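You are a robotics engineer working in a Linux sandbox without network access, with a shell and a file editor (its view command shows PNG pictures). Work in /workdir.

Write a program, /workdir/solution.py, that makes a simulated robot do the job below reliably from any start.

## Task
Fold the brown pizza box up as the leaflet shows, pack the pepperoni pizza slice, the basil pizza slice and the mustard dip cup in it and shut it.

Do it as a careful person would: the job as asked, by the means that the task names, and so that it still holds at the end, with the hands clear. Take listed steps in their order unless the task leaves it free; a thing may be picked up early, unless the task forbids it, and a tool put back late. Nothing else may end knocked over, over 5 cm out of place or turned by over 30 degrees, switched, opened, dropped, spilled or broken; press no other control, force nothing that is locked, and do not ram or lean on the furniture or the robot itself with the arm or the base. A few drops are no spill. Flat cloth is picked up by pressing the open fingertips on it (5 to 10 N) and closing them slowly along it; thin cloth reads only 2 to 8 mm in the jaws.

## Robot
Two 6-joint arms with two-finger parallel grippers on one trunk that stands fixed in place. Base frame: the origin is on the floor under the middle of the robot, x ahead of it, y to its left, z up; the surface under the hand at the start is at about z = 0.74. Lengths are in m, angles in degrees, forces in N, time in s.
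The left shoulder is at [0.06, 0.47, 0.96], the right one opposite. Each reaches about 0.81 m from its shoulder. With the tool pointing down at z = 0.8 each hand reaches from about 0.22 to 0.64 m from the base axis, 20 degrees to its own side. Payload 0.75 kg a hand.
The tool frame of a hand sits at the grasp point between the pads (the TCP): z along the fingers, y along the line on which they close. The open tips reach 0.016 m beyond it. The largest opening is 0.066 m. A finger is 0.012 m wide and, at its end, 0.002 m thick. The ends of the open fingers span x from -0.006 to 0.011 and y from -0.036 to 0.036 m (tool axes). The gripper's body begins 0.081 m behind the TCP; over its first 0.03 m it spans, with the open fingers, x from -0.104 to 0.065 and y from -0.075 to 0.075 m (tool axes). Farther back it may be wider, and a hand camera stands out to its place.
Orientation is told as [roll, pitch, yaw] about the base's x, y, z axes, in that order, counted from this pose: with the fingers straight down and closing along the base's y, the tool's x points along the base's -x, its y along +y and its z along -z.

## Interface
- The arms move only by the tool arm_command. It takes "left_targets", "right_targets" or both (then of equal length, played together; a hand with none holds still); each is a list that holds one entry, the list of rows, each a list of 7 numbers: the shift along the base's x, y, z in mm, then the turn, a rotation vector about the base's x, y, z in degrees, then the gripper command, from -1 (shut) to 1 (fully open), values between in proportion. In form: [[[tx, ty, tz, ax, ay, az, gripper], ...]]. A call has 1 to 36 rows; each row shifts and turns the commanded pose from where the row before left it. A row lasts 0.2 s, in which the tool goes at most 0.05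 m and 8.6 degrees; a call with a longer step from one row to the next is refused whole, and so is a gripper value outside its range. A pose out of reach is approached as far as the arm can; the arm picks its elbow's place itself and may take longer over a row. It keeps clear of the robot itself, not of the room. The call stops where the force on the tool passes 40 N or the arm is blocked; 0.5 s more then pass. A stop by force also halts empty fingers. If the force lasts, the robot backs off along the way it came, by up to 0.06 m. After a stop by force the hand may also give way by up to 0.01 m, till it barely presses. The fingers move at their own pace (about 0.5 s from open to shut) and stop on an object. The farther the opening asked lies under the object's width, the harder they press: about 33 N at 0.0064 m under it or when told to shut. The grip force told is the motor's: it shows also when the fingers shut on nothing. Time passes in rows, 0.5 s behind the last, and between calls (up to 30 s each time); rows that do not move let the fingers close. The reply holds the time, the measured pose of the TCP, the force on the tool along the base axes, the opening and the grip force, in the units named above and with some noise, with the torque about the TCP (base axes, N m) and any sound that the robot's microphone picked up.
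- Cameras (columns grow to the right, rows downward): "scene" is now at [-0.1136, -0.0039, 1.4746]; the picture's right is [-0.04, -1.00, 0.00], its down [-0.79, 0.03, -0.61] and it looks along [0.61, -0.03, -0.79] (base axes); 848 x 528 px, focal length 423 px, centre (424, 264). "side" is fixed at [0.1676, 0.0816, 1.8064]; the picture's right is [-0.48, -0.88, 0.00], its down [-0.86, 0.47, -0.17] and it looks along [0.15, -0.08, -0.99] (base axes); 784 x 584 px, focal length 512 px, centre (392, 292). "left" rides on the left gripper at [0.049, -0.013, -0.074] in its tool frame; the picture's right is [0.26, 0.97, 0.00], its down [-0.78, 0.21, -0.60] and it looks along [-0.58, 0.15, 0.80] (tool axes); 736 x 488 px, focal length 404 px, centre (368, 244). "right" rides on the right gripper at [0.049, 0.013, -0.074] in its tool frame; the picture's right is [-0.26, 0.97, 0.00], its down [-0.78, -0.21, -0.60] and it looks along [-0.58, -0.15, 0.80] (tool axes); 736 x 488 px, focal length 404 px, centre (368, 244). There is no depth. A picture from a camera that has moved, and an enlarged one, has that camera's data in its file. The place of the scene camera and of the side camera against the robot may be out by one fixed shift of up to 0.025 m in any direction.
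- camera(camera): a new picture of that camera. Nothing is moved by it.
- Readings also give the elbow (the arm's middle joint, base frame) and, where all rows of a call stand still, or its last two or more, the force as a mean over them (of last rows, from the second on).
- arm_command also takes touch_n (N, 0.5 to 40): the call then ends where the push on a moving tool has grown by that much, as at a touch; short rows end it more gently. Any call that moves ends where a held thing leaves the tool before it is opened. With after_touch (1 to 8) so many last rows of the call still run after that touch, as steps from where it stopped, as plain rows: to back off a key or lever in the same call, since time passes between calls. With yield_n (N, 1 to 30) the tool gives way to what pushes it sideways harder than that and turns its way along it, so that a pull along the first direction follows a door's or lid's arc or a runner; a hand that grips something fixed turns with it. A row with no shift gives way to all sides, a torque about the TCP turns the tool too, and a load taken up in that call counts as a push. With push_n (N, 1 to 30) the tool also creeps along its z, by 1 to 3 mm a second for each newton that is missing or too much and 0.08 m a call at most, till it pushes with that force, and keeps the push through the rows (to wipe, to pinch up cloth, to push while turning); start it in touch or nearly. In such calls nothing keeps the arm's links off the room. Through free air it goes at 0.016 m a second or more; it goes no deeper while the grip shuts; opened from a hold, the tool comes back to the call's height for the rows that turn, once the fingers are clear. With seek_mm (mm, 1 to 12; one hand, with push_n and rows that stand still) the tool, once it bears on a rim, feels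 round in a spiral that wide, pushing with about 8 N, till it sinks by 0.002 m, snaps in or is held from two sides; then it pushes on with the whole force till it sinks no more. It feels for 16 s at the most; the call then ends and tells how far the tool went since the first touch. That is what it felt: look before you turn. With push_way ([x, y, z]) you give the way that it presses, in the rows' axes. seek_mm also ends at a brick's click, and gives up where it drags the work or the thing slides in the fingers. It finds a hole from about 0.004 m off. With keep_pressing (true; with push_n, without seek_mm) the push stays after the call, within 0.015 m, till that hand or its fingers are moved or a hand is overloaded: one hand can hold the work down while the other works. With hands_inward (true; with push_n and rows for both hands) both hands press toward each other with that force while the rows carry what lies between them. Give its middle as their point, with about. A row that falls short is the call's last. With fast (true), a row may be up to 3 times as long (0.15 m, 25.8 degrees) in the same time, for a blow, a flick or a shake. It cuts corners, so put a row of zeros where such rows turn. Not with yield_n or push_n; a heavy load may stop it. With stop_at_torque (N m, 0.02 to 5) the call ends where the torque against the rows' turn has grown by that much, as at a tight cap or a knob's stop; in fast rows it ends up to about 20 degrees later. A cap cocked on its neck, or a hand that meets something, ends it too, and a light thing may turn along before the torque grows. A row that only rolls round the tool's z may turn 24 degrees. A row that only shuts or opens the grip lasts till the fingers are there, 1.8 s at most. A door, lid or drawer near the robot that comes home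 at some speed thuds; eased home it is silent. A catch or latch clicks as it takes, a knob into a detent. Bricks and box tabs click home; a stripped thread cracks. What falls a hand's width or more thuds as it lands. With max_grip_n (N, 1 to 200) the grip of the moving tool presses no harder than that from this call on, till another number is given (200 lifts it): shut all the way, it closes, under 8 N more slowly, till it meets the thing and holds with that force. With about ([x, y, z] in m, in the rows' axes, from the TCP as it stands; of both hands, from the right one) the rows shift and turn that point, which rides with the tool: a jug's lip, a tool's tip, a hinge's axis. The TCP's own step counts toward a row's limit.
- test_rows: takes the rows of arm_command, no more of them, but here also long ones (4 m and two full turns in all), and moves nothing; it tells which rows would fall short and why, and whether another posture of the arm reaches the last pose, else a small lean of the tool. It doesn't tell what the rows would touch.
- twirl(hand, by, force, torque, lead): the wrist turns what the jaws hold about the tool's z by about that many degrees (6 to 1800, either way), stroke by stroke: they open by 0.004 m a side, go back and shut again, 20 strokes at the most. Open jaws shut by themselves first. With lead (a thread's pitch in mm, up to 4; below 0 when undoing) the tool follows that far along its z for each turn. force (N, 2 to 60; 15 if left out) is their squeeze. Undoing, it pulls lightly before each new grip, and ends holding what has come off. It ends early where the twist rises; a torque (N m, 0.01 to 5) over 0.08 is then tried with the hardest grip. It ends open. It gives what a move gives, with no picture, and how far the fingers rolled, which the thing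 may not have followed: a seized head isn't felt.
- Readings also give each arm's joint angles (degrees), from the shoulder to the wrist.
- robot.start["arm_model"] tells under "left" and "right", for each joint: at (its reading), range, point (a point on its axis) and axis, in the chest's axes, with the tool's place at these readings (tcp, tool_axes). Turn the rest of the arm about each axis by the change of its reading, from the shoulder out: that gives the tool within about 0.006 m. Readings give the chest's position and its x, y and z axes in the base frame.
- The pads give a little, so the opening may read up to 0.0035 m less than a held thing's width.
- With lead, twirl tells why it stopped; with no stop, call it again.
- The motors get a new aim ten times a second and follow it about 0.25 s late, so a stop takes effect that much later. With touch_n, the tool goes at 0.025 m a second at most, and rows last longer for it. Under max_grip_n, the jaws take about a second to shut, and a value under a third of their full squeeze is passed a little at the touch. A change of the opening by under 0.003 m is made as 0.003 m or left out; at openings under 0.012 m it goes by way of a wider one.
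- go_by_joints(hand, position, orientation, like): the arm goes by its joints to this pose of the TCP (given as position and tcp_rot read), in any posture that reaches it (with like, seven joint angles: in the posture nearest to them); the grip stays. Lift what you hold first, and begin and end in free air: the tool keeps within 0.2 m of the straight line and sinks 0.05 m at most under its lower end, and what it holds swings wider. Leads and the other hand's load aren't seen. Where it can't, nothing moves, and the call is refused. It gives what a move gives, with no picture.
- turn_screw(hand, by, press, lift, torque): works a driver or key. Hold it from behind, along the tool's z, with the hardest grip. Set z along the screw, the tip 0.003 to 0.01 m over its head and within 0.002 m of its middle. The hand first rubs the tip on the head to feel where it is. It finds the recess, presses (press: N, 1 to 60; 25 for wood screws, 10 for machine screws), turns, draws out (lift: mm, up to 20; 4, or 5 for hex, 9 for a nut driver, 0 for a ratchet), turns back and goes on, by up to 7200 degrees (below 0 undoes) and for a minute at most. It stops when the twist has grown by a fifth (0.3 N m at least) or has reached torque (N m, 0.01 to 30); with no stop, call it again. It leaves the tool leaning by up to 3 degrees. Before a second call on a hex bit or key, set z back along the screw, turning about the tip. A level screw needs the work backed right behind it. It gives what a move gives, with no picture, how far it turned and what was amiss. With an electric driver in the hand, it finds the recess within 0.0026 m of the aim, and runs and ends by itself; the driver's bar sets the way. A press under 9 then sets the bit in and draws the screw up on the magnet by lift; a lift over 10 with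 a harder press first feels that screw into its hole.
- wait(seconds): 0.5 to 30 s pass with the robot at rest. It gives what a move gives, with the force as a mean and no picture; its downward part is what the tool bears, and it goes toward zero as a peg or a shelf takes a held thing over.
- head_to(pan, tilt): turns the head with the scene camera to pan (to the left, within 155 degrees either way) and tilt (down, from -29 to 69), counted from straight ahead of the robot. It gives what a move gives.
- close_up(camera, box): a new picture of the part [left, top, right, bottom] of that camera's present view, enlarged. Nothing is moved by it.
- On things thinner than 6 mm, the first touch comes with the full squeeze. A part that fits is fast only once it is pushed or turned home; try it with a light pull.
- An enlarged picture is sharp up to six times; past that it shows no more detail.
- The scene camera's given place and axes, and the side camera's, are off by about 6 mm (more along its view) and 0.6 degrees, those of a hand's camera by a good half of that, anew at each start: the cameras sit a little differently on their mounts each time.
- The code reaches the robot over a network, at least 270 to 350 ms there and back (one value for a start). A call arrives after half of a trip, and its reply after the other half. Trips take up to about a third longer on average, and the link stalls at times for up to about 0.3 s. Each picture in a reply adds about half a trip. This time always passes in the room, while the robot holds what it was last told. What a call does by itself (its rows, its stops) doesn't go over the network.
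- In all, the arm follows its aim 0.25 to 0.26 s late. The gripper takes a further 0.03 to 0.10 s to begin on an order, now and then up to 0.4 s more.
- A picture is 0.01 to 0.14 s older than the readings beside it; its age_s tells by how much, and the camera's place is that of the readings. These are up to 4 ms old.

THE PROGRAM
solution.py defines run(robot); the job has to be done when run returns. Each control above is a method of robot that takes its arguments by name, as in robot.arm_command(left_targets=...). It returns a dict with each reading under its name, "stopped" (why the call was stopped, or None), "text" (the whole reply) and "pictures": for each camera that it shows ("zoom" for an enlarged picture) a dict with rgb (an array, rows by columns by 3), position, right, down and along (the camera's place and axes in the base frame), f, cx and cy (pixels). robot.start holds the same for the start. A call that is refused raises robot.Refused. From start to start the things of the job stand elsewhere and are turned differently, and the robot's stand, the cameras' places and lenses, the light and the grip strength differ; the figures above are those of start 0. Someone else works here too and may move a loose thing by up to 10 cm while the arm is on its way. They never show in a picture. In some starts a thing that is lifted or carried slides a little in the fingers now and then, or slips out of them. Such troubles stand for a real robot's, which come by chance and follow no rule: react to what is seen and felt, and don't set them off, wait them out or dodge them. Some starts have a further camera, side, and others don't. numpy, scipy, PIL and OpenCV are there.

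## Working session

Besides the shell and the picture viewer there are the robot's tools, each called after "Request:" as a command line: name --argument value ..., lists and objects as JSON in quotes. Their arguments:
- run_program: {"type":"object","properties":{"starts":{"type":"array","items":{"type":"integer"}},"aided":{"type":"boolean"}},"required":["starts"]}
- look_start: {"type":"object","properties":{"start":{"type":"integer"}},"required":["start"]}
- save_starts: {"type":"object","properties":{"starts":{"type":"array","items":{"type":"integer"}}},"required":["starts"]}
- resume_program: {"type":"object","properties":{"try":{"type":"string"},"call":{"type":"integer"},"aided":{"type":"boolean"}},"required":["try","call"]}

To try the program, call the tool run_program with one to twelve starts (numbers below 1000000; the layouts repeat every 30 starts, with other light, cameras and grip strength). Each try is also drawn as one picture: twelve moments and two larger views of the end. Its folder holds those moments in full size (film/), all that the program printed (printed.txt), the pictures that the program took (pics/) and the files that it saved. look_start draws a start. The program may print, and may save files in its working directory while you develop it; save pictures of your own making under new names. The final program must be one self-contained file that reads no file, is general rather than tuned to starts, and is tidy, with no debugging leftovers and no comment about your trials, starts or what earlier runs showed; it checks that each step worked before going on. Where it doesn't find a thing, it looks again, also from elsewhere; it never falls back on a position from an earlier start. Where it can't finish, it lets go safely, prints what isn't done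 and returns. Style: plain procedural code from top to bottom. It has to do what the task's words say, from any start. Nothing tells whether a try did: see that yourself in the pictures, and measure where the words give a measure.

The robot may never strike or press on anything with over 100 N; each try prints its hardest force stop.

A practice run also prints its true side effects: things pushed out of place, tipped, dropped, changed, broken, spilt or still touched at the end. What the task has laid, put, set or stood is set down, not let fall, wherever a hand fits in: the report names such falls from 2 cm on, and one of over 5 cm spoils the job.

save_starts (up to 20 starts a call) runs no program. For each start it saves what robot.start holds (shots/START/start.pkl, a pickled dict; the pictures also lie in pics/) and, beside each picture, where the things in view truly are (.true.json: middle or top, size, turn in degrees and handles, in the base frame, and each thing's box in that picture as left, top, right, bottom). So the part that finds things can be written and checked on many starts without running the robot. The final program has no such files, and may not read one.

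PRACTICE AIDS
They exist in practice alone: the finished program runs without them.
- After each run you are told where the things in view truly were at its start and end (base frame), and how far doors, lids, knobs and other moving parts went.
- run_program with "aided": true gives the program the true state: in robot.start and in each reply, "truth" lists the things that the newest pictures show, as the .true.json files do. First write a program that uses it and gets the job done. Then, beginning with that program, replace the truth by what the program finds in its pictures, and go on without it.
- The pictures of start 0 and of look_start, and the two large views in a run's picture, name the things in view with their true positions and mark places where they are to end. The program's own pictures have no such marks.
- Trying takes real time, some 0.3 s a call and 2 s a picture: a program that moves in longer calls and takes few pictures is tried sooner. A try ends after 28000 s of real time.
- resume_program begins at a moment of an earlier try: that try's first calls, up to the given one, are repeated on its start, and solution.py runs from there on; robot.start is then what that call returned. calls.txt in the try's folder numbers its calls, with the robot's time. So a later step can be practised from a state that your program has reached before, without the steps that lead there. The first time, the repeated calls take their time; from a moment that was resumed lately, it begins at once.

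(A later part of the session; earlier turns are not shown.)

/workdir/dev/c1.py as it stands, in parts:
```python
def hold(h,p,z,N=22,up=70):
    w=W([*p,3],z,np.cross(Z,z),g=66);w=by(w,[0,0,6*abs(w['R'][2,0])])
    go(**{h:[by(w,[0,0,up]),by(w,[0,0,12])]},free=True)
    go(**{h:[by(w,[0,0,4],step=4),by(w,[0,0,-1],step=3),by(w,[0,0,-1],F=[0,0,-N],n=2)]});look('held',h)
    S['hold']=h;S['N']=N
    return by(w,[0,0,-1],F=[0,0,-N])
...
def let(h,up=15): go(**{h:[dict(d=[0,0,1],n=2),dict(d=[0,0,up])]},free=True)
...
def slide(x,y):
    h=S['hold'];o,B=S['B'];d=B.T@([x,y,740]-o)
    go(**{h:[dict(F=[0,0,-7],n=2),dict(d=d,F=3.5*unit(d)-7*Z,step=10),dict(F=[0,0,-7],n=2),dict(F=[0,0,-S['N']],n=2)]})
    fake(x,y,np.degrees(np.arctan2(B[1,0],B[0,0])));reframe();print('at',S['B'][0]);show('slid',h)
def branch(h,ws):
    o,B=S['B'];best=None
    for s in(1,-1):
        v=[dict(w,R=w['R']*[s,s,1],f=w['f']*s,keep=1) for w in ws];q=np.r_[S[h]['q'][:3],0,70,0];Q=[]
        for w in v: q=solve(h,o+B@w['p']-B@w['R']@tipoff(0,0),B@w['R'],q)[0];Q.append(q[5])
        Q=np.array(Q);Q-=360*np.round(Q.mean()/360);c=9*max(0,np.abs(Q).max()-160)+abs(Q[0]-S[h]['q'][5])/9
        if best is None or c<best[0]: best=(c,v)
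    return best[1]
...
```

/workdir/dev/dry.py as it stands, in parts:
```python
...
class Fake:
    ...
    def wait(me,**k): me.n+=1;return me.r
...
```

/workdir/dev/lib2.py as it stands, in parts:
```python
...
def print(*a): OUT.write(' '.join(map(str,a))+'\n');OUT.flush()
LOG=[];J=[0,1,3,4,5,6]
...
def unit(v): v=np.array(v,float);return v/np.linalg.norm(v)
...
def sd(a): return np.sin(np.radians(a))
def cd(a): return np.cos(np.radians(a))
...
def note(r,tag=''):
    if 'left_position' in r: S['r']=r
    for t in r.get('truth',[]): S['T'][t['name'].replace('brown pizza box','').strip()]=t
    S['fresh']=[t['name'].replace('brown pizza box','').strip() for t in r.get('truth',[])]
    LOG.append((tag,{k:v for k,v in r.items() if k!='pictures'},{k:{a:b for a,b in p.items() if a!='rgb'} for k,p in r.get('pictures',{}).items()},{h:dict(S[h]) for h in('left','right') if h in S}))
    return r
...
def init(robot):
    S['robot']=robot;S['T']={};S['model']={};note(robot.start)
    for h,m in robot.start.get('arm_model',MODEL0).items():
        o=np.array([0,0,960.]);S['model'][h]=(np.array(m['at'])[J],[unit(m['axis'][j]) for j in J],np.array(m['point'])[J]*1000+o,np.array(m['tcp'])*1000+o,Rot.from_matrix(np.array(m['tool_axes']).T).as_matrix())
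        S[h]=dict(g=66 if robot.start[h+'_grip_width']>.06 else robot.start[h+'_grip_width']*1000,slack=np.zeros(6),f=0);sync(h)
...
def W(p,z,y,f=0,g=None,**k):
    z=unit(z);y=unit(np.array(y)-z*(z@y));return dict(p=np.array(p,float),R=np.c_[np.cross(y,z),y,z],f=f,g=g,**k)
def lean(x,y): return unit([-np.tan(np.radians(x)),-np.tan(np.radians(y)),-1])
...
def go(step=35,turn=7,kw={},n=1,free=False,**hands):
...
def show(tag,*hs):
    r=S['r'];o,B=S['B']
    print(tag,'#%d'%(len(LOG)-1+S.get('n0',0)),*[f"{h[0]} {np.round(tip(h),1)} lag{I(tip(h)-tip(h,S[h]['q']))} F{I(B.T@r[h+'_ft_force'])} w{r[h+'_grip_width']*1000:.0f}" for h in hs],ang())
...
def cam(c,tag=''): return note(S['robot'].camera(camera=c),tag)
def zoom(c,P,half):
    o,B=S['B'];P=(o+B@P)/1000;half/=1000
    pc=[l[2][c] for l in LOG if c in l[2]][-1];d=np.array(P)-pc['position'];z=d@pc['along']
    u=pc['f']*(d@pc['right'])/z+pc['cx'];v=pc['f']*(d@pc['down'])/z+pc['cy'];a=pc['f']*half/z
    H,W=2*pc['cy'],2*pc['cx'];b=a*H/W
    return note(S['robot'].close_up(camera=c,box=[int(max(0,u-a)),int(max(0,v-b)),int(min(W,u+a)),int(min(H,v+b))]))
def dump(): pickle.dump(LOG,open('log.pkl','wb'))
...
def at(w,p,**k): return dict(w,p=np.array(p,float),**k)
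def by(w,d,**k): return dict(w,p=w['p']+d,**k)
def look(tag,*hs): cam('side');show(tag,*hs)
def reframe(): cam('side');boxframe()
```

```bash
cd /workdir && cat dev/e10.py && echo ------- && cat dev/e12.py && echo ------- && cat dev/e13.py && echo ---- && cat dev/dry.py && cat o
```

```text
def front(h):
    c=np.array([0,99,0.]);prise(h,c,Y,100.7,tool(Y,8,3*X,6),8,30,T=2)
    w=engage(h,c,Y,98,tool(Y,10,3*X,0),3);c=c+1.5*Z
    def arc(a,k=1):
        r=Y*cd(a)+Z*sd(a);t=Z*cd(a)-Y*sd(a);m=np.interp(a,[65,85],[0,1]);f=min(15,90-a);g=np.interp(a,[50,90],[66,30])
        return at(w,c+(100.7-15*m)*r-1.5*t+12*(1-m)*w['R'][:,2],F=k*np.interp(a,[10,25,60],[4,4,2.2])*(Z*sd(f)-Y*cd(f)),g=g)
    work(h,[arc(a) for a in range(9,46,4)],1);look('45',h)
    work(h,[arc(a) for a in range(50,91,5)],1);look('90',h)
    work(h,[arc(70,.5),arc(55,.2),arc(40,0),by(arc(40,0),12*Y)],2);look('rest',h)
    def P(i,o,F=(0,0)):
        d=np.array(o,float)-i;return W([0,*i],lean(0,np.degrees(np.arctan2(-d[1],d[0]))),Y,f=-1,g=np.hypot(*d)-2,F=[0,*F])
    def Q(y,z,F=(0,0)): return P([y,z],[y+49,z-34],F)
    go(**{h:[dict(d=[0,10,45]),Q(195,105),Q(192,58)]},free=True)
    work(h,[Q(99+88*cd(a),2+88*sd(a),(-1.5,.5)) for a in range(45,91,5)],1);look('90',h)
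    work(h,[P([82,83],[130,50],(-1,-1)),P([68,72],[112,38],(-1,-1.5))],3);look('150',h);zoom('scene',[0,70,30],140)
    work(h,[P([62,58],[106,33],(-1,-2.5))],3);look('175',h)
    work(h,[P([57,45],[102,28],(-2,-4))],3);look('200',h)
    work(h,[P([57,29],[101,20],(-1,-6))],3);look('215',h)
    work(h,[P([65,16],[101,14],(-1,-7))],3);look('230',h)
    work(h,[P([75,8],[101,8],(-1,-6))],3);look('250',h);zoom('scene',[0,70,30],140)
    v=W([0,90,8],lean(0,0),Y,f=0,g=0,F=[0,0,-4])
    work(h,[dict(v,n=2)],1,kw=dict(max_grip_n=200));look('pinch',h);print(S['r']['left_grip_force'])
    work(h,[by(v,[0,5,0],n=4)],1);look('pinch',h);print(S['r']['left_grip_force']);zoom('scene',[0,70,30],140)
    for a in (8,16,0,-8,0):
        v=W([0,95,9],lean(0,a),Y,f=0,g=0,F=[0,0,-3]);work(h,v,3);look('rock %d'%a,h)
    work(h,[dict(v,g=30,n=3)],1);go(**{h:dict(d=[0,0,60])},free=True);look('rest',h);zoom('scene',[0,70,30],140)
def run(robot):
    S['n0']=116
    init(robot);note(robot.arm_command(left_targets=[[[0]*6+[1]]],max_grip_n=200));cam('scene');reframe()
    hold('right',[0,-30],lean(0,-29),14,90);reframe()
    front('left')
    let('right',90);print('=== front',len(LOG)+115)
    dump()
-------
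def seat(h):
    w=W([0,96,51],lean(0,0),X,f=0,g=66)
    go(**{h:[by(w,[0,0,30]),by(w,[0,0,8])]},free=True)
    go(**{h:[by(w,[0,0,2],n=2),dict(w,F=[0,0,-15],n=3)]});look('seat',h)
    go(**{h:[dict(w,n=2),by(w,[0,0,40])]},free=True);look('seated',h)
def back(h):
    c=np.array([0,-99,0.]);u=-Y;L=275.5
    for k in range(4):
        w=engage(h,c,u,L,tool(u,8,3*X,6),5,70 if k==0 else 25);c1=w['p']-u*L
        def arc(a,N): r=u*cd(a)+Z*sd(a);t=Z*cd(a)-u*sd(a);return at(w,c1+L*r,F=-N*r+min(a/13,1)*1*t)
        work(h,[arc(a,5) for a in [0,.3,.7,1.5,2.5]+list(range(4,27,2))],1);look('prised',h)
        work(h,[dict(arc(26,0),F=[0,0,0])]+[by(arc(a,0),u*(26-a)*.7,F=[0,0,0]) for a in (22,18,14,10)],2);look('free',h)
        if S['T']['back wall']['now']>1.5: break
    w=W(c+u*(L+12)+Z*2,*tool(u,20,3*X,0),f=1,g=66);go(**{h:[dict(d=u*25),w]},free=True)
    def arc(a):
        r=u*cd(a)+Z*sd(a);t=Z*cd(a)-u*sd(a);m=np.interp(a,[45,75],[0,1])
        return at(w,c+1.5*Z+(L-18*m)*r-1.5*t+14*(1-m)*w['R'][:,2],F=1*t-2*(1-m)*u)
    work(h,[arc(a) for a in range(4,46,3)],1);look('45',h)
    work(h,[arc(a) for a in range(48,97,3)],1);look('96',h)
    note(S['robot'].wait(seconds=10));look('held',h)
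    work(h,[arc(a) for a in range(92,55,-4)],1);work(h,[dict(by(arc(52),u*25),F=[0,0,0])],3);look('rest',h)
    go(**{h:dict(d=[0,0,50])},free=True)
def run(robot):
    S['n0']=176
    init(robot);cam('scene');reframe()
    seat('left')
    go(right=dict(d=[0,-150,40]))
    hold('left',[0,25],lean(0,29),10,90);reframe()
    back('right')
    let('left',90);look('end');cam('scene');zoom('scene',[0,-80,80],250);print('=== back',len(LOG)-1+S['n0'])
    dump()
-------
def lidframe(da=0):
    b,l=[S['T'][n]['now'] for n in('back wall','lid')]
    if 'dry' in S: b,l=31,12
    b+=da;e=-Y*cd(b+l)+Z*sd(b+l);return np.array([0,-99-48*cd(b),1.5+48*sd(b)]),e,Y*sd(b+l)+Z*cd(b+l)
def wing(h,sx):
    cam('scene');reframe();o,e,n=lidframe();u=sx*X;H=o+89.5*u
    def rad(a): return u*cd(a)+n*sd(a)
    ws=branch(h,[W(H+158*e+28*rad(a),-e,rad(a+90),g=0) for a in np.linspace(0,115,15)])
    go(**{h:[by(ws[0],60*e,g=46),dict(ws[0],g=46,step=15)]},free=True)
    go(**{h:dict(ws[0],n=3)},kw=dict(max_grip_n=200));look('pinched',h)
    go(**{h:ws[1:]},turn=8.4);look('top',h);zoom('scene',H+140*e,120);note(S['robot'].wait(seconds=5))
    go(**{h:ws[:8:-1]+[dict(ws[8],g=30,n=2)]},turn=8.4);go(**{h:dict(d=45*e)},free=True);look('rest',h)
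    cam('scene');reframe();o,e,n=lidframe(3);H=o+89.5*u
    def P(a,b,F=0):
        a,b=[H+152*e+p[0]*u+p[1]*n for p in(a,b)];return W((a+b)/2,-e,a-b,g=np.linalg.norm(a-b)-2,F=F*u)
    ws=branch(h,[P((38,36),(2,-18)),P((26,26),(-4,-6),-1),P((8,25),(-8,-4),-4),P((-12,24),(-18,-3),-4),P((-26,14),(-26,-3),-2),P((-30,7),(-30,-3),0)])
    go(**{h:[by(ws[0],45*e),dict(ws[0],step=15)]},free=True);look('in',h)
    for i,w in enumerate(ws[1:]):
        go(**{h:w},n=3);look('B%d'%i,h)
        if i in(1,4): zoom('scene',H+140*e,120)
    go(**{h:[ws[4],ws[3],dict(ws[2],F=0*u),dict(ws[1],F=0*u),ws[0]]},n=2);go(**{h:dict(d=45*e)},free=True);look('rest',h);zoom('scene',H+140*e,120)
def run(robot):
    S['n0']=231
    init(robot);cam('scene');reframe()
    hold('left',[0,25],lean(0,29),12,90);reframe()
    wing('right',1)
    wing('right',-1)
    let('left',90);look('end');cam('scene');zoom('scene',[0,-80,80],250);print('=== wings',len(LOG)-1+S['n0'])
    dump()
----
import sys,pickle,json,glob,os,numpy as np
from scipy.spatial import cKDTree
sys.path.insert(0,'/workdir');n=int(sys.argv[1]) if len(sys.argv)>1 else 0
st=pickle.load(open(f'/workdir/shots/{n}/start.pkl','rb'));T={}
for f in glob.glob(f'/workdir/shots/{n}/pics/*.true.json'):
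    for t in json.load(open(f))['things']: T[t['name']]=t
for k in ('left side','right side','lid','front wall','inner wall','wall top','back wall'): T.setdefault('brown pizza box '+k,dict(name='brown pizza box '+k,now=0,axis=[1,0,0]))
st['truth']=list(T.values());os.chdir('/tmp')
import solution as s
def grid(x,y,z,d=8): return np.array(np.meshgrid(*[np.linspace(a,b,int((b-a)/d)+2) for a,b in(x,y,z)])).reshape(3,-1).T
def hand(g):
    P=[grid((-22,22),(-79,79),(-101,-75)),grid((45,65),(-20,20),(-85,-65)),grid((-110,0),(-25,25),(-140,-88)),grid((-28,28),(-30,30),(-215,-100))]
    for b in range(0,90,6):
        c=min(b,66);q=grid((-3.5-.42*c,8.5+.325*c),(g/2+.08*b,g/2+2+.445*min(b,55)),(16-b,16-b));P+=[q,q*[1,-1,1]]
    return np.vstack(P)
def cloud(h,q,g):
    p,R=s.true_pose(h,q);P=s.fk(h,q)[2];t=np.linspace(0,1,25)[:,None]
    fo=np.vstack([P[2]+t*(P[4]-P[2])+d for d in np.r_[np.eye(3),-np.eye(3)]*22]);return np.vstack([p+hand(g)@R.T,fo])
class Fake:
    start=st
    def __init__(me): me.r={k:v for k,v in st.items() if k!='pictures'};me.r['text']='';me.Q={'left':[],'right':[]};me.n=0;me.rows=0
    def arm_command(me,**k):
        r=me.r=dict(me.r);me.n+=1;tr=s.S['trace']
        if not tr: return r
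        1;best=(1e9,0);low=1e9
        for i in range(max(map(len,tr.values()))):
            a,b=[cloud(h,*tr[h][min(i,len(tr[h])-1)]) for h in tr];best=min(best,(cKDTree(a).query(b,distance_upper_bound=60)[0].min(),i));low=min(low,*[np.where((c[:,0]<178)&(c[:,2]<835),0,c[:,2]).min() for c in(a,b)])
        if best[0]<15 or low<733: s.print('HIT call',me.n,'gap %.0f row %d'%best,'low %.0f'%low,*[s.I(s.tip(h,s.S[h]['q'])) for h in tr])
        for h in('left','right'):
            if h+'_targets' in k:
                me.rows+=len(k[h+'_targets'][0])
                for w in k[h+'_targets'][0]: assert np.linalg.norm(w[:3])<50 and np.linalg.norm(w[3:6])<8.6,w
                q=s.S[h]['q'];p,R=s.fk(h,q)[:2];me.Q[h]+=[a for a,g in tr[h]]
                r[h+'_position']=p/1000;r[h+'_tcp_rot']=s.Rot.from_matrix(R@s.R0).as_euler('xyz',degrees=True);r[h+'_joint angles']=np.insert(q,2,0);r[h+'_grip_width']=s.S[h]['g']/1000
        return r
    def camera(me,**k): me.n+=1;return {'truth':st['truth'],'pictures':st['pictures']}
    close_up=camera
    def wait(me,**k): me.n+=1;return me.r
if len(sys.argv)>3: T["brown pizza box"].update(centre=[int(sys.argv[2])/1000,int(sys.argv[3])/1000,.741])
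f=Fake();s.S['trace']={};s.S['dry']=1;s.run(f)
for l in open('/tmp/out.txt'):
    if 'REACH' in l or 'HIT' in l: print(l,end='')
for h in f.Q:
    if f.Q[h]: print(h,np.min(f.Q[h],0),np.max(f.Q[h],0))
print(f.n,'calls',f.rows,'rows')
#!/bin/bash
d=$(ls -d /workdir/runs/*/ | tail -1); cat $d/out.txt; tail -5 $d/printed.txt
```

```bash
cd /workdir && ./o; ls runs/045_start0 runs/045_start0/pics | head -80; cat dev/mont.py; cat dev/cal0.py
```

```text
held #236 l [ 2.3 22.4  6. ] lag(2 -3 1) F(-3 6 19) w66 bw=31 fw=89 iw=90 lbe=86 ls=90 l=10 lf=1 rbe=87 rs=89 wt=89 box(0 0 1) 0 t0
pinched #242 r [ 119.1 -261.3  131.5] lag(2 -2 1) F(-4 -1 1) w2  box(0 0 1) 0 t0
top #244 r [  80.5 -243.8  151.1] lag(3 -2 2) F(2 -1 -1) w2 bw=30 llw=111 l=12 lf=-14 box(0 -1 1) 0 t0
rest #249 r [ 102.1 -275.2  178.8] lag(0 0 0) F(-0 -0 -2) w30 llw=65 l=10 lf=-1 box(0 -1 1) 0 t0
in #253 r [ 117.2 -260.5  139.7] lag(0 0 0) F(3 -4 5) w63 l=12 box(0 0 1) 0 t0
B0 #255 r [  93.7 -231.1  137.1] lag(-7 13 -1) F(4 -0 -0) w42 bw=35 llw=70 lf=0 box(0 0 1) 0 t0
B1 #257 r [  81.1 -231.4  137.5] lag(-8 12 -1) F(8 -1 -1) w32 llw=98 l=13 lf=1 box(-2 -1 1) -1 t0
B2 #260 r [  69.2 -233.4  138.7] lag(-5 10 0) F(8 -2 2) w25 llw=116 box(-5 -3 1) -4 t0
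  ( stopped in row 3 (right hand): the held thing left the tool;
B3 #263 r [  61.3 -240.8  137.5] lag(-2 6 3) F(3 2 0) w15 bw=40 llw=139 l=5 box(-6 -4 3) -4 t1
B4 #265 r [  59.7 -245.3  135.8] lag(0 4 3) F(3 2 -0) w9 bw=39 llw=153 box(-6 -5 3) -5 t1
rest #269 r [ 113.6 -276.5  174.1] lag(0 0 0) F(0 1 -2) w63 bw=32 llw=85 l=8 rbe=86 box(-11 -1 1) -7 t0
pinched #275 r [-115.2 -257.7  133.4] lag(2 3 5) F(1 2 -2) w3 bw=29 l=7 lf=4 rlw=2 box(24 7 4) -14 t1
STOP stopped in row 9 (right hand): the arm was blocked; the commanded pose is now the measured one
st axes: [[1.0, 0.0, 0.0], [0.0, 1.0, 0.0], [0.0, 0.0, 1.0]]
head pan, tilt: [-2.4, 52.4]
stops so far: 1
stopped in row 9 (right hand): the arm was blocked; the commanded pose is now the measured one
stop #276 r [-112.5 -243.6  145.8] lag(-35 1 -2) F(2 2 -1) w8 bw=27 l=13 lf=2 rlw=1 box(28 11 6) -18 t3
    ~~^^^^^^^^^^^^^^^^^^^^^^^
  File "solution.py", line 104, in go
    print('STOP',r['stopped']);print(r['text'][-200:]);show('stop',*hands);dump();raise SystemError
                                                                                  ^^^^^^^^^^^^^^^^^
SystemError
runs/045_start0:
calls.txt
film
film.png
log.pkl
out.txt
pics
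printed.txt
solution.py

runs/045_start0/pics:
272_zoom.json
272_zoom.png
273_scene.json
273_scene.png
274_side.json
274_side.png
277_side.json
277_side.png
278_side.json
278_side.png
279_scene.json
279_scene.png
280_side.json
280_side.png
283_side.json
283_side.png
285_side.json
285_side.png
286_zoom.json
286_zoom.png
290_side.json
290_side.png
291_scene.json
291_scene.png
292_side.json
292_side.png
294_side.json
294_side.png
296_side.json
296_side.png
298_side.json
298_side.png
299_zoom.json
299_zoom.png
301_side.json
301_side.png
304_side.json
304_side.png
306_side.json
306_side.png
307_zoom.json
307_zoom.png
310_side.json
310_side.png
311_zoom.json
311_zoom.png
313_scene.json
313_scene.png
314_side.json
314_side.png
317_side.json
317_side.png
import sys,cv2,numpy as np
# mont.py cols width gain files...
c=int(sys.argv[1]);w=int(sys.argv[2]);g=float(sys.argv[3]);fs=sys.argv[4:]
ims=[]
for f in fs:
    im=cv2.imread(f);h=int(w*.66);s=min(w/im.shape[1],h/im.shape[0]);im=cv2.resize(im,None,fx=s,fy=s,interpolation=cv2.INTER_AREA)
    im=(255*(im/255.)**(1/g)).astype('u1');o=np.zeros((h,w,3),'u1');o[:im.shape[0],:im.shape[1]]=im[:h,:w]
    cv2.putText(o,f.split('/')[-1][:-4],(4,14),0,.5,(0,255,255),1);ims.append(o)
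while len(ims)%c: ims.append(0*ims[0])
cv2.imwrite('/tmp/m.png',np.vstack([np.hstack(ims[i:i+c]) for i in range(0,len(ims),c)]))
import sys,pickle,json,glob,cv2,numpy as np
from scipy.spatial.transform import Rotation as Rot
from scipy.ndimage import map_coordinates,gaussian_filter
np.set_printoptions(suppress=True,precision=2,linewidth=200)
half=[(0,-199.7),(35,-199.7),(37,-203),(67,-203),(69,-199.7),(88.5,-199.7),(91,-153.7),(91,-147.5),(97.3,-147.5),(97.3,-155.5),(130,-155.5),(140,-135.5),(140,-96),(142,-96),(142,96),(140,96),(140,131.5),(130,151),(97.3,151),(97.3,147),(90,147),(90,154),(96,155.5),(103,160),(110,167),(120,180),(129,197),(129,313),(90,328),(90,335),(84.5,335),(73,374.5),(0,374.5)]
out=np.array(half+[(-x,y) for x,y in half[::-1][1:-1]])/1000
def samples(step=.004):
    P=[];N=[]
    for a,b in zip(out,np.roll(out,-1,0)):
        L=np.linalg.norm(b-a)
        if L<.009: continue
        n=max(1,int((L-.004)/step))
        for t in np.linspace(.003/L,1-.003/L,n): P.append(a+t*(b-a));N.append([(b-a)[1]/L,-(b-a)[0]/L])
    return np.array(P),np.array(N)
P2,N2=samples()
def fitcam(im,c,Rb,pb,dbg=None):
    im=gaussian_filter(im.astype('f4'),(1,1,0));r,g,b=im[...,2],im[...,1],im[...,0]
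    q=(r-b)/(r+b+10);lum=im.sum(2)
    Rc=np.array([c['right'],c['down'],c['along']]).T;Rc=Rot.from_matrix(Rc).as_matrix();pc=np.array(c['position']);H,W=q.shape
    def pr(X,Rc,pc):
        d=(X-pc)@Rc;return np.c_[c['f']*d[:,0]/d[:,2]+c['cx']-.5,c['f']*d[:,1]/d[:,2]+c['cy']-.5],d[:,2]
    N=np.c_[N2,0*N2[:,0]]@Rb.T
    X=np.c_[P2,0*P2[:,0]]@Rb.T+pb
    R,p=Rc.copy(),pc.copy()
    for w in(50,40,25,15,8,5,4,4):
        facing=((p-X)*N).sum(1)>0
        Xe=X+np.c_[0*facing,0*facing,np.where(facing,-.0013,.0013)]
        T=np.cross([0,0,1],N)
        u,z=pr(Xe,R,p);u2,_=pr(Xe+T*.001,R,p);t=u2-u;t/=np.linalg.norm(t,axis=1)[:,None];n=np.c_[t[:,1],-t[:,0]]
        n*=np.sign(((pr(Xe+N*.001,R,p)[0]-u)*n).sum(1))[:,None]
        ss=np.arange(-w-4,w+4.1,.5);U=u[:,None]+ss[None,:,None]*n[:,None]
        Q=map_coordinates(q,[U[...,1],U[...,0]],order=1,cval=np.nan)
        ins,ou=Q[:,:-16],Q[:,16:]
        sc=np.nan_to_num(Q[:,6:-10]-Q[:,10:-6])*((ins>.13)&(ou<-.09))
        k=sc.argmax(1);ok=(sc.max(1)>.06)&(z>.02)
        tg=u+n*ss[8:-8][k][:,None]
        if ok.sum()<20: return None
        for it in range(4):
            def res(x): return ((pr(Xe,Rot.from_rotvec(x[3:]).as_matrix()@R,p+x[:3])[0]-tg)*n).sum(1)[ok]
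            r0=res(np.zeros(6));J=np.array([(res(e*1e-5)-r0)/1e-5 for e in np.eye(6)]).T
            wt=1/(1+(r0/(w/4))**2);A=J.T@(J*wt[:,None]);pri=np.diag([1/.02**2]*3+[1/.1**2]*3)*(w/4)**2
            x=-np.linalg.solve(A+pri,J.T@(r0*wt));p=p+x[:3];R=Rot.from_rotvec(x[3:]).as_matrix()@R
    if dbg:
        o=im.astype('u1').copy()
        for a,k in zip(pr(Xe,R,p)[0],ok):
            if abs(a).max()<2000: cv2.circle(o,tuple(np.round(a).astype(int)),1,(0,255,0) if k else (0,0,255),-1)
        cv2.imwrite(dbg,o)
    return R,p,Rc,pc,ok.sum(),np.sqrt(np.mean(r0**2)),np.linalg.inv(A+pri)
if __name__=='__main__':
    d=sys.argv[1];L=pickle.load(open(d+'/log.pkl','rb'));T={}
    for l in L:
        for t in l[1].get('truth',[]): T[t['name']]=t
    v=np.array(T['brown pizza box lid flap']['pivot'])-T['brown pizza box inner wall']['pivot'];v/=np.linalg.norm(v)
    Rb=np.array([[v[1],-v[0],0],v,[0,0,1]]).T;pb=np.array(T['brown pizza box']['centre']);pb[2]=.7414
    res=[];fs=[f for f in sorted(glob.glob(d+'/pics/*.png')) if '/000_' not in f];F=dict(zip([i for i,l in enumerate(L) if l[2] and i],fs))
    for i,l in enumerate(L):
        if l[0]!='cal': continue
        h=list(l[2])[0];f=fitcam(cv2.imread(F[i]),l[2][h],Rb,pb,f'/tmp/c{i:03d}.png')
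        if f is None: print(i,'fail');continue
        R,p,Rc,pc,n,e,C=f;rd=l[1] if h+'_position' in l[1] else L[i-1][1]
        tcp=np.array(rd[h+'_position']);dR=R@Rc.T;tt=p+dR@(tcp-pc)
        print(i,h,n,'%.2f'%e,'dTCP',(tt-tcp)*1000,'rot',Rot.from_matrix(dR).as_rotvec(degrees=True),'sd',np.sqrt(np.trace(C[:3,:3])).round(4)*1000,'q',np.round(rd[h+'_joint angles']))
        res.append((h,rd,R,p,Rc,pc,C,n,e))
    pickle.dump((L[0][1],res),open(d+'/cal.pkl','wb'))
```

View /workdir/start0/pics/000_scene.png

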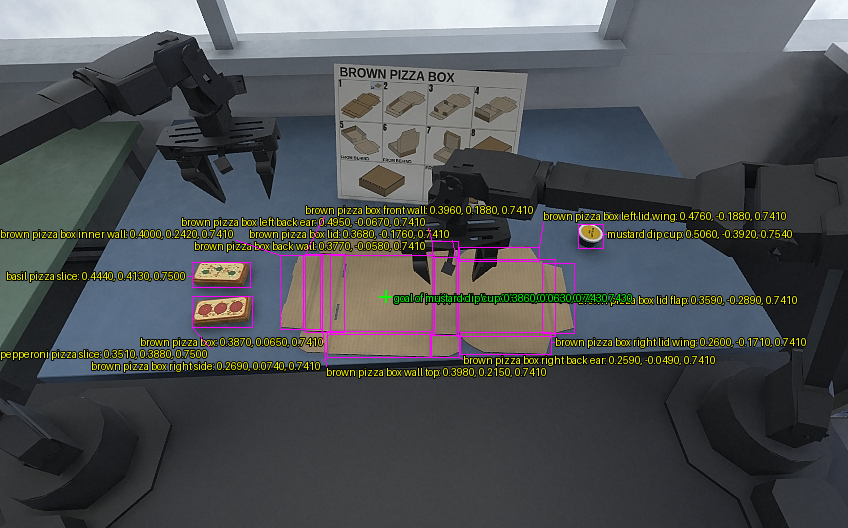

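```bash
cd /workdir && python3 dev/mont.py 2 800 1.4 runs/045_start0/pics/311_zoom.png runs/045_start0/pics/313_scene.png runs/045_start0/pics/314_side.png runs/045_start0/pics/307_zoom.png; cat runs/045_start0/printed.txt | head -30
```

```text
Traceback (most recent call last):
  File "solution.py", line 251, in run
    wing('right',-1)
    ~~~~^^^^^^^^^^^^
  File "solution.py", line 235, in wing
    go(**{h:ws[1:]},turn=8.4);look('top',h);zoom('scene',H+140*e,120);note(S['robot'].wait(seconds=5))
    ~~^^^^^^^^^^^^^^^^^^^^^^^
  File "solution.py", line 104, in go
    print('STOP',r['stopped']);print(r['text'][-200:]);show('stop',*hands);dump();raise SystemError
                                                                                  ^^^^^^^^^^^^^^^^^
SystemError
```

View /tmp/m.png

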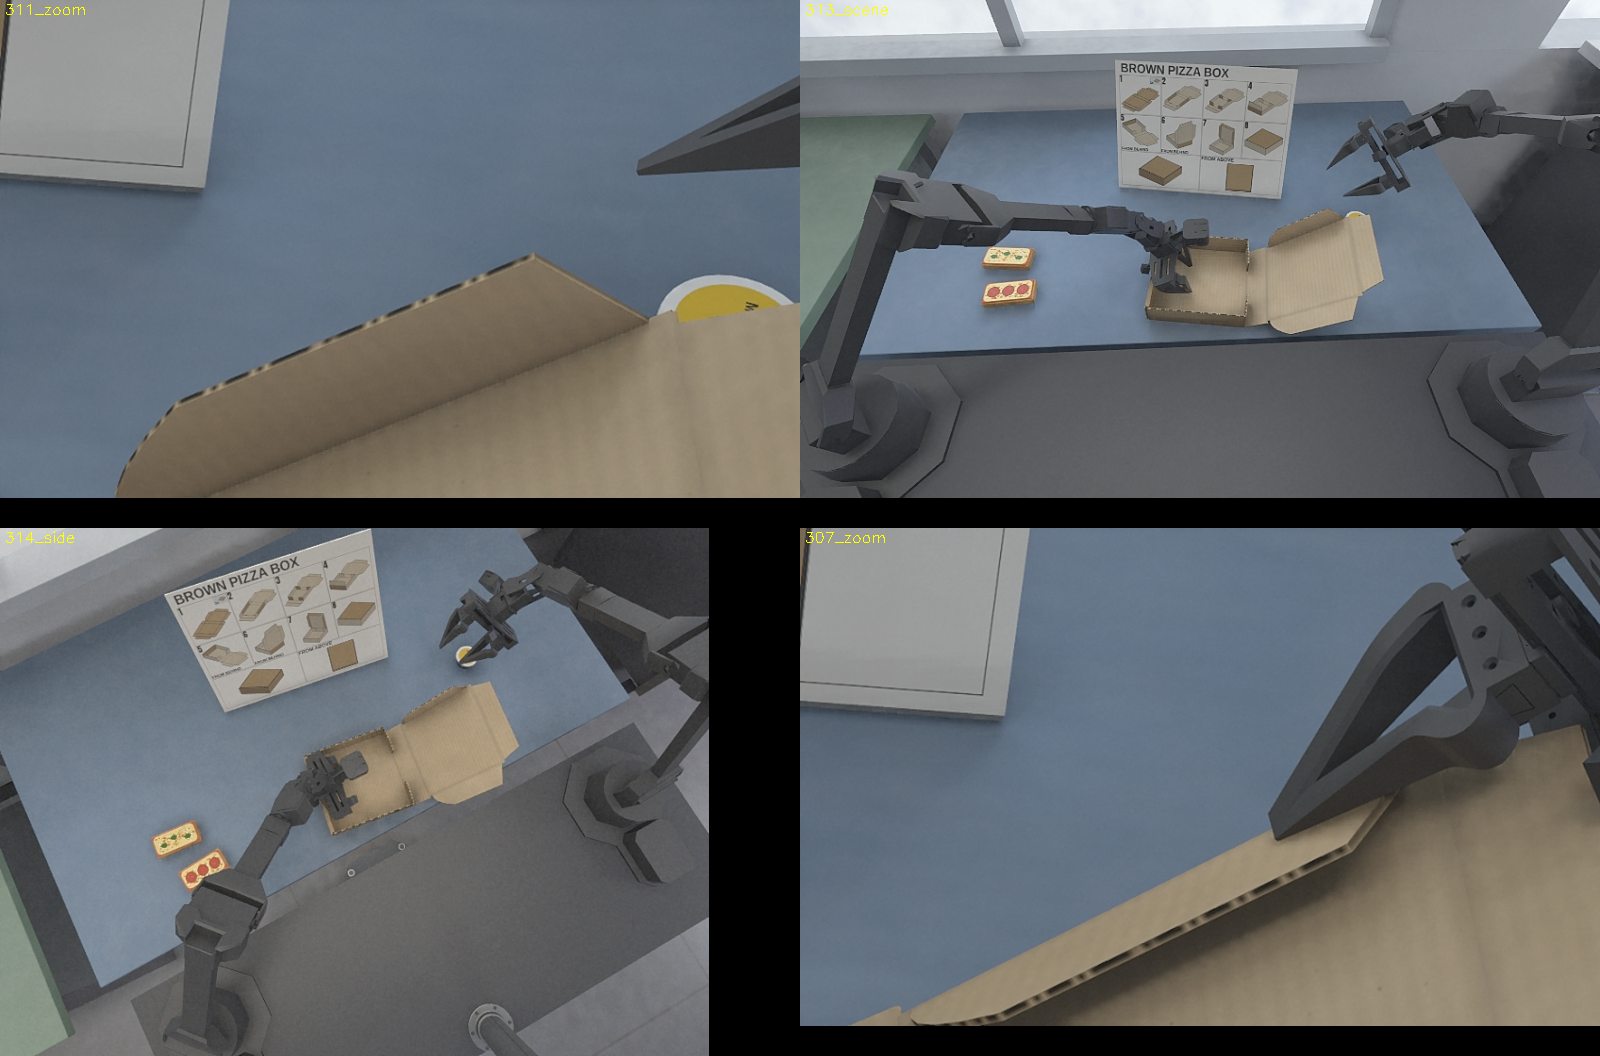

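```bash
cd /workdir && cat > dev/e14.py <<'E'
def E(a): return -Y*cd(a)+Z*sd(a)
def chain(b,l):
    c1=np.array([0,-99,1.5])+48*E(b);return c1,c1+188*E(b+l)
def lidnow(dry=(45,20,70)):
    cam('scene');reframe()
    return dry if 'dry' in S else [S['T'][n]['now'] for n in('back wall','lid','lid flap')]
def flap(h):
    b,l,f=lidnow((31,12,0))
    def G(b,l,f,ga,g=0): return W(chain(b,l)[1]+15*E(b+l+f),-E(b+l+f)*cd(ga)+X*sd(ga),E(b+l+f+90),g=g)
    def path(*K): return [G(*(np.array(a)+(np.array(b)-a)*t),20) for a,b in zip(K,K[1:]) for t in np.linspace(0,1,int(np.abs(np.array(b)-a).sum()/8)+2)[1:]]
    up=path((b,l,f),(89,12,0),(89,36,5));tw=path((89,36,5),(50,10,50),(25,0,125));bk=path((25,0,125),(40,12,70))
    ws=branch(h,[G(b,l,f,20)]+up+tw+bk)
    go(**{h:[by(ws[0],50*E(b+l),g=60),dict(ws[0],g=60,step=15)]},free=True)
    go(**{h:dict(ws[0],n=3)},kw=dict(max_grip_n=200));look('pinched',h)
    go(**{h:ws[1:1+len(up)]},turn=8.4);cam('scene');look('up',h);note(S['robot'].wait(seconds=5))
    go(**{h:ws[1+len(up):-len(bk)]},turn=8.4);cam('scene');look('twisted',h);note(S['robot'].wait(seconds=8))
    go(**{h:ws[-len(bk):]+[dict(ws[-1],g=60,n=2),by(ws[-1],60*E(122),g=60)]},turn=8.4,free=True);cam('scene');look('rest',h)
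def squeeze(h,H,u,n,e,ga,th):
    def P(a,b,F=0):
        a,b=[H+p[0]*u+p[1]*n for p in(a,b)];y=unit(a-b);w=unit(u-y*(u@y))
        return W((a+b)/2+(6*cd(ga)+sd(ga))*w,-e*cd(ga)-w*sd(ga),y,g=np.linalg.norm(a-b)-2,F=F*u)
    def Q(t,r=31): return (r*cd(t)+1.5*sd(t),r*sd(t)-1.5*cd(t))
    ws=branch(h,[P(Q(th-22),(-22,-14)),P(Q(th),(-25,-5)),P(Q(95),(-25,-2),-1),P(Q(115),(-25,-1.5),-1),P(Q(140,28),(-25,-1.5)),P(Q(160,26),(-25,-1.5)),P(Q(172,26),(-25,-1.5))])
    out=-ws[0]['R'][:,2]*25+e*(ga<60)*35+u*(ga>60)*30
    go(**{h:[by(ws[0],out),dict(ws[0],step=15)]},free=True);look('in',h)
    for i,w in enumerate(ws[1:]):
        go(**{h:w},n=3);cam('scene');show('B%d'%i,h)
        if i in(2,5): zoom('scene',H,120)
    note(S['robot'].wait(seconds=3))
    go(**{h:[dict(w,F=0*u) for w in ws[4:0:-1]]+[by(ws[1],out)]},n=2,free=True);cam('scene');look('rest',h)
def flap2(h):
    b,l,f=lidnow();squeeze(h,chain(b,l)[1],E(b+l),E(b+l+90),-X,75,f)
def wing(h,sx):
    b,l,f=lidnow();e,n=E(b+l),E(b+l+90);u=sx*X;H=chain(b,l)[0]+89.5*u
    def rad(a): return u*cd(a)+n*sd(a)
    ws=branch(h,[W(H+158*e+28*rad(a),-e,rad(a+90),g=0) for a in np.linspace(0,118,15)])
    go(**{h:[dict(d=[0,0,40]),by(ws[0],90*e,g=46),by(ws[0],30*e,g=46),dict(ws[0],g=46,step=15)]},free=True)
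    go(**{h:dict(ws[0],n=3)},kw=dict(max_grip_n=200));look('pinched',h)
    go(**{h:ws[1:]},turn=8.4);look('top',h);zoom('scene',H+140*e,120);note(S['robot'].wait(seconds=5))
    go(**{h:ws[:8:-1]+[dict(ws[8],g=30,n=2)]},turn=8.4);go(**{h:dict(d=45*e)},free=True);look('rest',h)
    b,l,f=lidnow();e,n=E(b+l),E(b+l+90);H=chain(b,l)[0]+89.5*u
    squeeze(h,H+150*e,u,n,e,25,65)
def run(robot):
    S['n0']=231
    init(robot);cam('scene');reframe()
    hold('left',[0,35],lean(0,29),14,90);reframe()
    flap('right');print('=== flap',len(LOG)-1+S['n0'])
    wing('right',1)
    wing('right',-1)
    flap2('right')
    let('left',90);look('end');cam('scene');zoom('scene',[0,-80,80],250);print('=== wings',len(LOG)-1+S['n0'])
    dump()
E
cat dev/lib2.py dev/c1.py dev/e14.py > solution.py; python3 dev/dry.py 0 366 -14
```

```text
REACH right 52 [ 68.3  60.4  21.  -33.9 122.9  55.2] [  0.   17.6 215. ]
REACH right 5 [ 65.5  55.9  21.  -36.3 123.7  50.3] [  0.  -47.5 241.1]
REACH right 0 [ 49.8 -16.8 146.1  31.7   8.9  -5.1] [ -81.2 -186.3  176.1]
REACH right 0 [ 52.6 -16.  143.7  -6.3  12.   44.3] [ -76.5 -186.1  176.1]
REACH right 0 [ 48.2 -16.9 145.9  42.5  11.6 -21.3] [ -88.  -190.3  174.2]
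left [34.   6.2 86.   0.1 32.7 33.8] [ 48.2  43.4  92.7  37.8  88.7 110.4]
right [ -2.9 -32.5  21.  -43.9   8.9 -96.7] [ 68.3  60.4 150.7 111.4 123.7 152.7]
116 calls 406 rows
```

```bash
cd /workdir && python3 - <<'E'
s=open('dev/e14.py').read()
s=s.replace("""    b,l,f=lidnow((31,12,0))
""","""    b,l,f=lidnow((43,18,0))
""").replace("""up=path((b,l,f),(89,12,0),(89,36,5));tw=path((89,36,5),(50,10,50),(25,0,125));bk=path((25,0,125),(40,12,70))""","""up=[];tw=path((b,l,f),(30,8,125));bk=path((30,8,125),(43,16,70))""")
s=s.replace("""    go(**{h:ws[1:1+len(up)]},turn=8.4);cam('scene');look('up',h);note(S['robot'].wait(seconds=5))
""","").replace("t),20) for","t),30) for").replace("G(b,l,f,20)","G(b,l,f,30)")
s=s.replace("def flap(h):","""def rear(h):
    w=W([0,0,0],lean(0,-25),Y,f=1,g=30)
    def arc(b,l,k=0): return at(w,chain(b,l)[1]+22*E(b+l+4)-(k+2)*E(b+l+90))
    K=[(31,12,30),(31,12,5)]+[(b,12+(b-31)/5) for b in range(36,90,6)]+[(90,l) for l in range(25,41,5)]
    go(**{h:[by(arc(*K[0]),[0,-20,40]),arc(*K[0]),arc(*K[1])]},free=True)
    go(**{h:[arc(*k) for k in K[2:]]});cam('scene');look('up',h);note(S['robot'].wait(seconds=10))
    go(**{h:[arc(*k) for k in K[:2:-1]]+[by(arc(*K[2]),[0,-10,70])]},free=True);cam('scene');look('rest',h)
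def flap(h):""").replace("    flap('right');","    slide(385,20);rear('right');print('=== rear',len(LOG)-1+S['n0'])\n    flap('right');")
open('dev/e14.py','w').write(s)
E
cat dev/lib2.py dev/c1.py dev/e14.py > solution.py; python3 dev/dry.py 0 366 -14
```

```text
REACH right 0 [ 51.6  -9.3 139.   25.2   7.9   2.6] [ -81.2 -186.3  176.1]
REACH right 0 [ 53.7  -8.6 136.6  -9.9  11.8  48.5] [ -76.5 -186.1  176.1]
REACH right 0 [ 48.8  -9.6 139.5  52.2  11.8 -34. ] [ -88.  -190.3  174.2]
left [34.   6.2 86.   0.1 32.7 33.8] [ 48.2  43.4  93.3  40.   88.7 110.4]
right [ 10.  -24.   55.3 -53.9   7.9 -92.4] [ 63.2  40.9 144.1 116.6 106.5 155.6]
122 calls 423 rows
```

```bash
cd /workdir && python3 - <<'E'
s=open('dev/e14.py').read()
s=s.replace("out=-ws[0]['R'][:,2]*25+e*(ga<60)*35+u*(ga>60)*30","out=-ws[0]['R'][:,2]*(30 if ga>50 else 20)+e*(ga<50)*35+u*(ga>50)*20+n*(ga>50)*5")
s=s.replace("squeeze(h,H+150*e,u,n,e,25,65)","squeeze(h,H+(150 if sx>0 else 135)*e,u,n,e,25 if sx>0 else 55,65)")
open('dev/e14.py','w').write(s)
E
cat dev/lib2.py dev/c1.py dev/e14.py > solution.py; python3 dev/dry.py 0 366 -14
```

```text
REACH right 0 [  53.8    9.1  158.5  178.7   64.2 -163.4] [ -92.9 -190.4  157.6]
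REACH right 0 [  56.     8.   156.5 -176.3   60.5  196.3] [ -86.9 -182.8  161.1]
REACH right 0 [  66.7    5.6  152.2  211.8   52.5 -169.8] [ -79.9 -179.1  162.9]
REACH right 0 [  72.3    5.   147.  -125.4   49.2 -178.6] [ -75.  -179.2  162.8]
REACH right 0 [  75.1    5.5  141.7 -106.    49.   172.9] [ -70.9 -182.8  161.1]
REACH right 0 [  64.     1.5  163.   192.5   60.8 -166.1] [-121.6 -203.4  170.5]
REACH right 0 [  19.7    5.5  141.5  117.7   58.  -242.6] [   0.  -211.2  208.1]
REACH right 0 [  22.3    4.7  140.1 -242.6   53.3  119.1] [   0.  -201.4  205.7]
REACH right 0 [  26.6   -0.   136.   103.9   37.9 -226.9] [   0.  -195.9  201.3]
REACH right 0 [  26.9   -0.3  134.6   99.1   36.7 -177.2] [   0.  -194.2  196.6]
REACH right 0 [  16.2   -3.6  142.7 -252.5   54.6  127.5] [  -7.8 -233.3  233.1]
left [34.   6.2 86.   0.1 32.7 33.8] [ 48.2  43.4  93.3  40.   88.7 110.4]
right [  10.   -19.2   55.3 -256.1    8.6 -242.6] [ 78.5  40.9 165.2 211.8 106.5 205. ]
136 calls 1064 rows
```

```bash
cd /workdir && python3 - <<'E'
s=open('dev/e14.py').read()
a=s.index("def squeeze");b=s.index("def wing")
s=s[:a]+'''def squeeze(h,F0,F1,g0,g1,th):
    def P(fr,ga,a,b,F=0):
        H,u,n,e=fr;a,b=[H+p[0]*u+p[1]*n for p in(a,b)];y=unit(a-b);w=unit(u-y*(u@y))
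        return W((a+b)/2+(6*cd(ga)+sd(ga))*w,-e*cd(ga)-w*sd(ga),y,g=np.linalg.norm(a-b)-2,F=F*u)
    def Q(t,r=31): return (r*cd(t)+1.5*sd(t),r*sd(t)-1.5*cd(t))
    ws=branch(h,[P(F0,g0,Q(th-22),(-20,-16))]+[P(F1,g1,*p) for p in[(Q(th-10),(-25,-1.5)),(Q(95),(-25,-1.5),-1),(Q(115),(-25,-1.5),-1),(Q(140,28),(-25,-1.5)),(Q(160,26),(-25,-1.5)),(Q(172,26),(-25,-1.5))]])
    H,u,n,e=F0;out=-ws[0]['R'][:,2]*20+(e if g0<50 else u)*35
    go(**{h:[by(ws[0],out),dict(ws[0],step=15)]},free=True);look('in',h)
    for i,w in enumerate(ws[1:]):
        go(**{h:w},n=3);cam('scene');show('B%d'%i,h)
        if i in(2,5): zoom('scene',F1[0],120)
    note(S['robot'].wait(seconds=3))
    go(**{h:[dict(w,F=0*u) for w in ws[4::-1]]+[by(ws[0],out)]},n=2,free=True);cam('scene');look('rest',h)
def flap2(h):
    b,l,f=lidnow();F=lambda b,l:(chain(b,l)[1],E(b+l),E(b+l+90),-X);squeeze(h,F(b,l),F(b+12,l+10),90,90,f)
'''+s[b:]
a=s.index("    b,l,f=lidnow();e,n=E(b+l),E(b+l+90);H=chain");b=s.index("def run")
s=s[:a]+'''    b,l,f=lidnow();F=lambda b,l:(chain(b,l)[0]+89.5*u+150*E(b+l),u,E(b+l+90),E(b+l));d=88-b-l
    squeeze(h,F(b,l),F(b+.6*d,l+.4*d),20 if sx>0 else 5,20 if sx>0 else 22,65)
'''+s[b:]
s=s.replace("dry=(45,20,70)","dry=(43,18,70)")
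open('dev/e14.py','w').write(s)
E
cat dev/lib2.py dev/c1.py dev/e14.py > solution.py; python3 dev/dry.py 0 366 -14
```

```text
left [34.   6.2 86.   0.1 32.7 33.8] [ 48.2  43.4  93.3  40.   88.7 110.4]
right [   4.2  -22.4   19.2  -53.9   21.4 -149.1] [ 65.8  57.9 133.2  95.1 117.9  85.6]
122 calls 403 rows
```

Request:
resume_program --try "044_start0" --call 231 --aided true

```text
start 0: the program crashed; ended at 484 s after 43 calls; force stops 1, the hardest at 54 N; side effects: pizza box is still touched; picture: runs/046_start0/film.png
truly, at the start (base frame, m): brown pizza box middle [0.387, 0.065, 0.741], turned 176.0 degrees; pepperoni pizza slice middle [0.351, 0.388, 0.75], turned -86.0 degrees; brown pizza box inside top [0.386, 0.063, 0.743], turned 176.0 degrees; basil pizza slice middle [0.444, 0.413, 0.75], turned 85.0 degrees; mustard dip cup middle [0.506, -0.392, 0.754], turned 157.0 degrees; brown pizza box right back ear middle [0.259, -0.049, 0.741], turned to 0.0 degrees (shut 90.0, open 0.0); brown pizza box back wall middle [0.377, -0.058, 0.741], turned to -0.0 degrees (shut 90.0, open 0.0); brown pizza box right lid wing middle [0.26, -0.171, 0.741], turned to 0.0 degrees (shut 90.0, open 0.0); brown pizza box right side middle [0.269, 0.074, 0.741], turned to 0.0 degrees (shut 90.0, open 0.0); brown pizza box lid middle [0.368, -0.176, 0.741], turned to 0.0 degrees (shut 90.0, open 0.0); brown pizza box left back ear middle [0.495, -0.067, 0.741], turned to 0.0 degrees (shut 90.0, open 0.0); brown pizza box inner wall middle [0.4, 0.242, 0.741], turned to 0.0 degrees (shut 90.0, open 0.0); brown pizza box wall top middle [0.398, 0.215, 0.741], turned to -0.0 degrees (shut 90.0, open 0.0); brown pizza box front wall middle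 [0.396, 0.188, 0.741], turned to -0.0 degrees (shut 90.0, open 0.0); brown pizza box left lid wing middle [0.476, -0.188, 0.741], turned to 0.0 degrees (shut 90.0, open 0.0); brown pizza box lid flap middle [0.359, -0.289, 0.741], turned to 0.0 degrees (shut 90.0, open 0.0)
truly, at the end (base frame, m): brown pizza box middle [0.376, 0.019, 0.741], turned 177.0 degrees; pepperoni pizza slice middle [0.351, 0.388, 0.75], turned -86.0 degrees; brown pizza box inside top [0.376, 0.017, 0.743], turned 177.0 degrees; basil pizza slice middle [0.444, 0.413, 0.75], turned 85.0 degrees; mustard dip cup middle [0.506, -0.392, 0.754], turned 157.0 degrees; brown pizza box inner wall middle [0.381, 0.111, 0.766], turned to 90.2 degrees (shut 90.0, open 0.0); brown pizza box front wall middle [0.382, 0.118, 0.766], turned to 89.4 degrees (shut 90.0, open 0.0); brown pizza box wall top middle [0.382, 0.115, 0.79], turned to 89.0 degrees (shut 90.0, open 0.0); brown pizza box left side middle [0.47, 0.013, 0.766], turned to 89.7 degrees (shut 90.0, open 0.0); brown pizza box right side middle [0.282, 0.024, 0.766], turned to 89.1 degrees (shut 90.0, open 0.0); brown pizza box lid flap middle [0.358, -0.281, 0.878], turned to 71.5 degrees (shut 90.0, open 0.0); brown pizza box left lid wing middle [0.466, -0.205, 0.827], turned to 44.1 degrees (shut 90.0, open 0.0); brown pizza box left back ear middle [0.437, -0.082, 0.766], turned to 86.3 degrees (shut 90.0, open 0.0); brown pizza box right back ear middle [0.303, -0.074, 0.766], turned to 86.6 degrees (shut 90.0, open 0.0); brown pizza box back wall middle [0.369, -0.1, 0.755], turned to 34.1 degrees (shut 90.0, open 0.0); brown pizza box lid middle [0.363, -0.202, 0.814], turned to -5.4 degrees (shut 90.0, open 0.0)
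truly, parts that move: brown pizza box right back ear turns from 90 (shut) to 0 (open) degrees: 0 at the start, 0 to 86.6 on the way, 86.6 at the end; brown pizza box back wall turns from 90 (shut) to 0 (open) degrees: -0 at the start, -0 to 90.5 on the way, 34.1 at the end; brown pizza box right lid wing turns from 90 (shut) to 0 (open) degrees: 0 at the start, 0 to 0 on the way, -0 at the end; brown pizza box right side turns from 90 (shut) to 0 (open) degrees: 0 at the start, 0 to 89.2 on the way, 89.1 at the end; brown pizza box lid turns from 90 (shut) to 0 (open) degrees: 0 at the start, -24.1 to 36.8 on the way, -5.4 at the end; brown pizza box left back ear turns from 90 (shut) to 0 (open) degrees: 0 at the start, 0 to 90 on the way, 86.3 at the end; brown pizza box inner wall turns from 90 (shut) to 0 (open) degrees: 0 at the start, 0 to 90.2 on the way, 90.2 at the end; brown pizza box wall top turns from 90 (shut) to 0 (open) degrees: -0 at the start, -0 to 89 on the way, 89 at the end
Traceback (most recent call last):
  File "solution.py", line 279, in run
    wing('right',1)
    ~~~~^^^^^^^^^^^
  File "solution.py", line 272, in wing
    squeeze(h,F(b,l),F(b+.6*d,l+.4*d),20 if sx>0 else 5,20 if sx>0 else 22,65)
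    ~~~~~~~^^^^^^^^^^^^^^^^^^^^^^^^^^^^^^^^^^^^^^^^^^^^^^^^^^^^^^^^^^^^^^^^^^^
  File "solution.py", line 255, in squeeze
    go(**{h:[by(ws[0],out),dict(ws[0],step=15)]},free=True);look('in',h)
    ~~^^^^^^^^^^^^^^^^^^^^^^^^^^^^^^^^^^^^^^^^^^^^^^^^^^^^^
  File "solution.py", line 104, in go
    print('STOP',r['stopped']);print(r['text'][-200:]);show('stop',*hands);dump();raise SystemError
                                                                                  ^^^^^^^^^^^^^^^^^
SystemError
```

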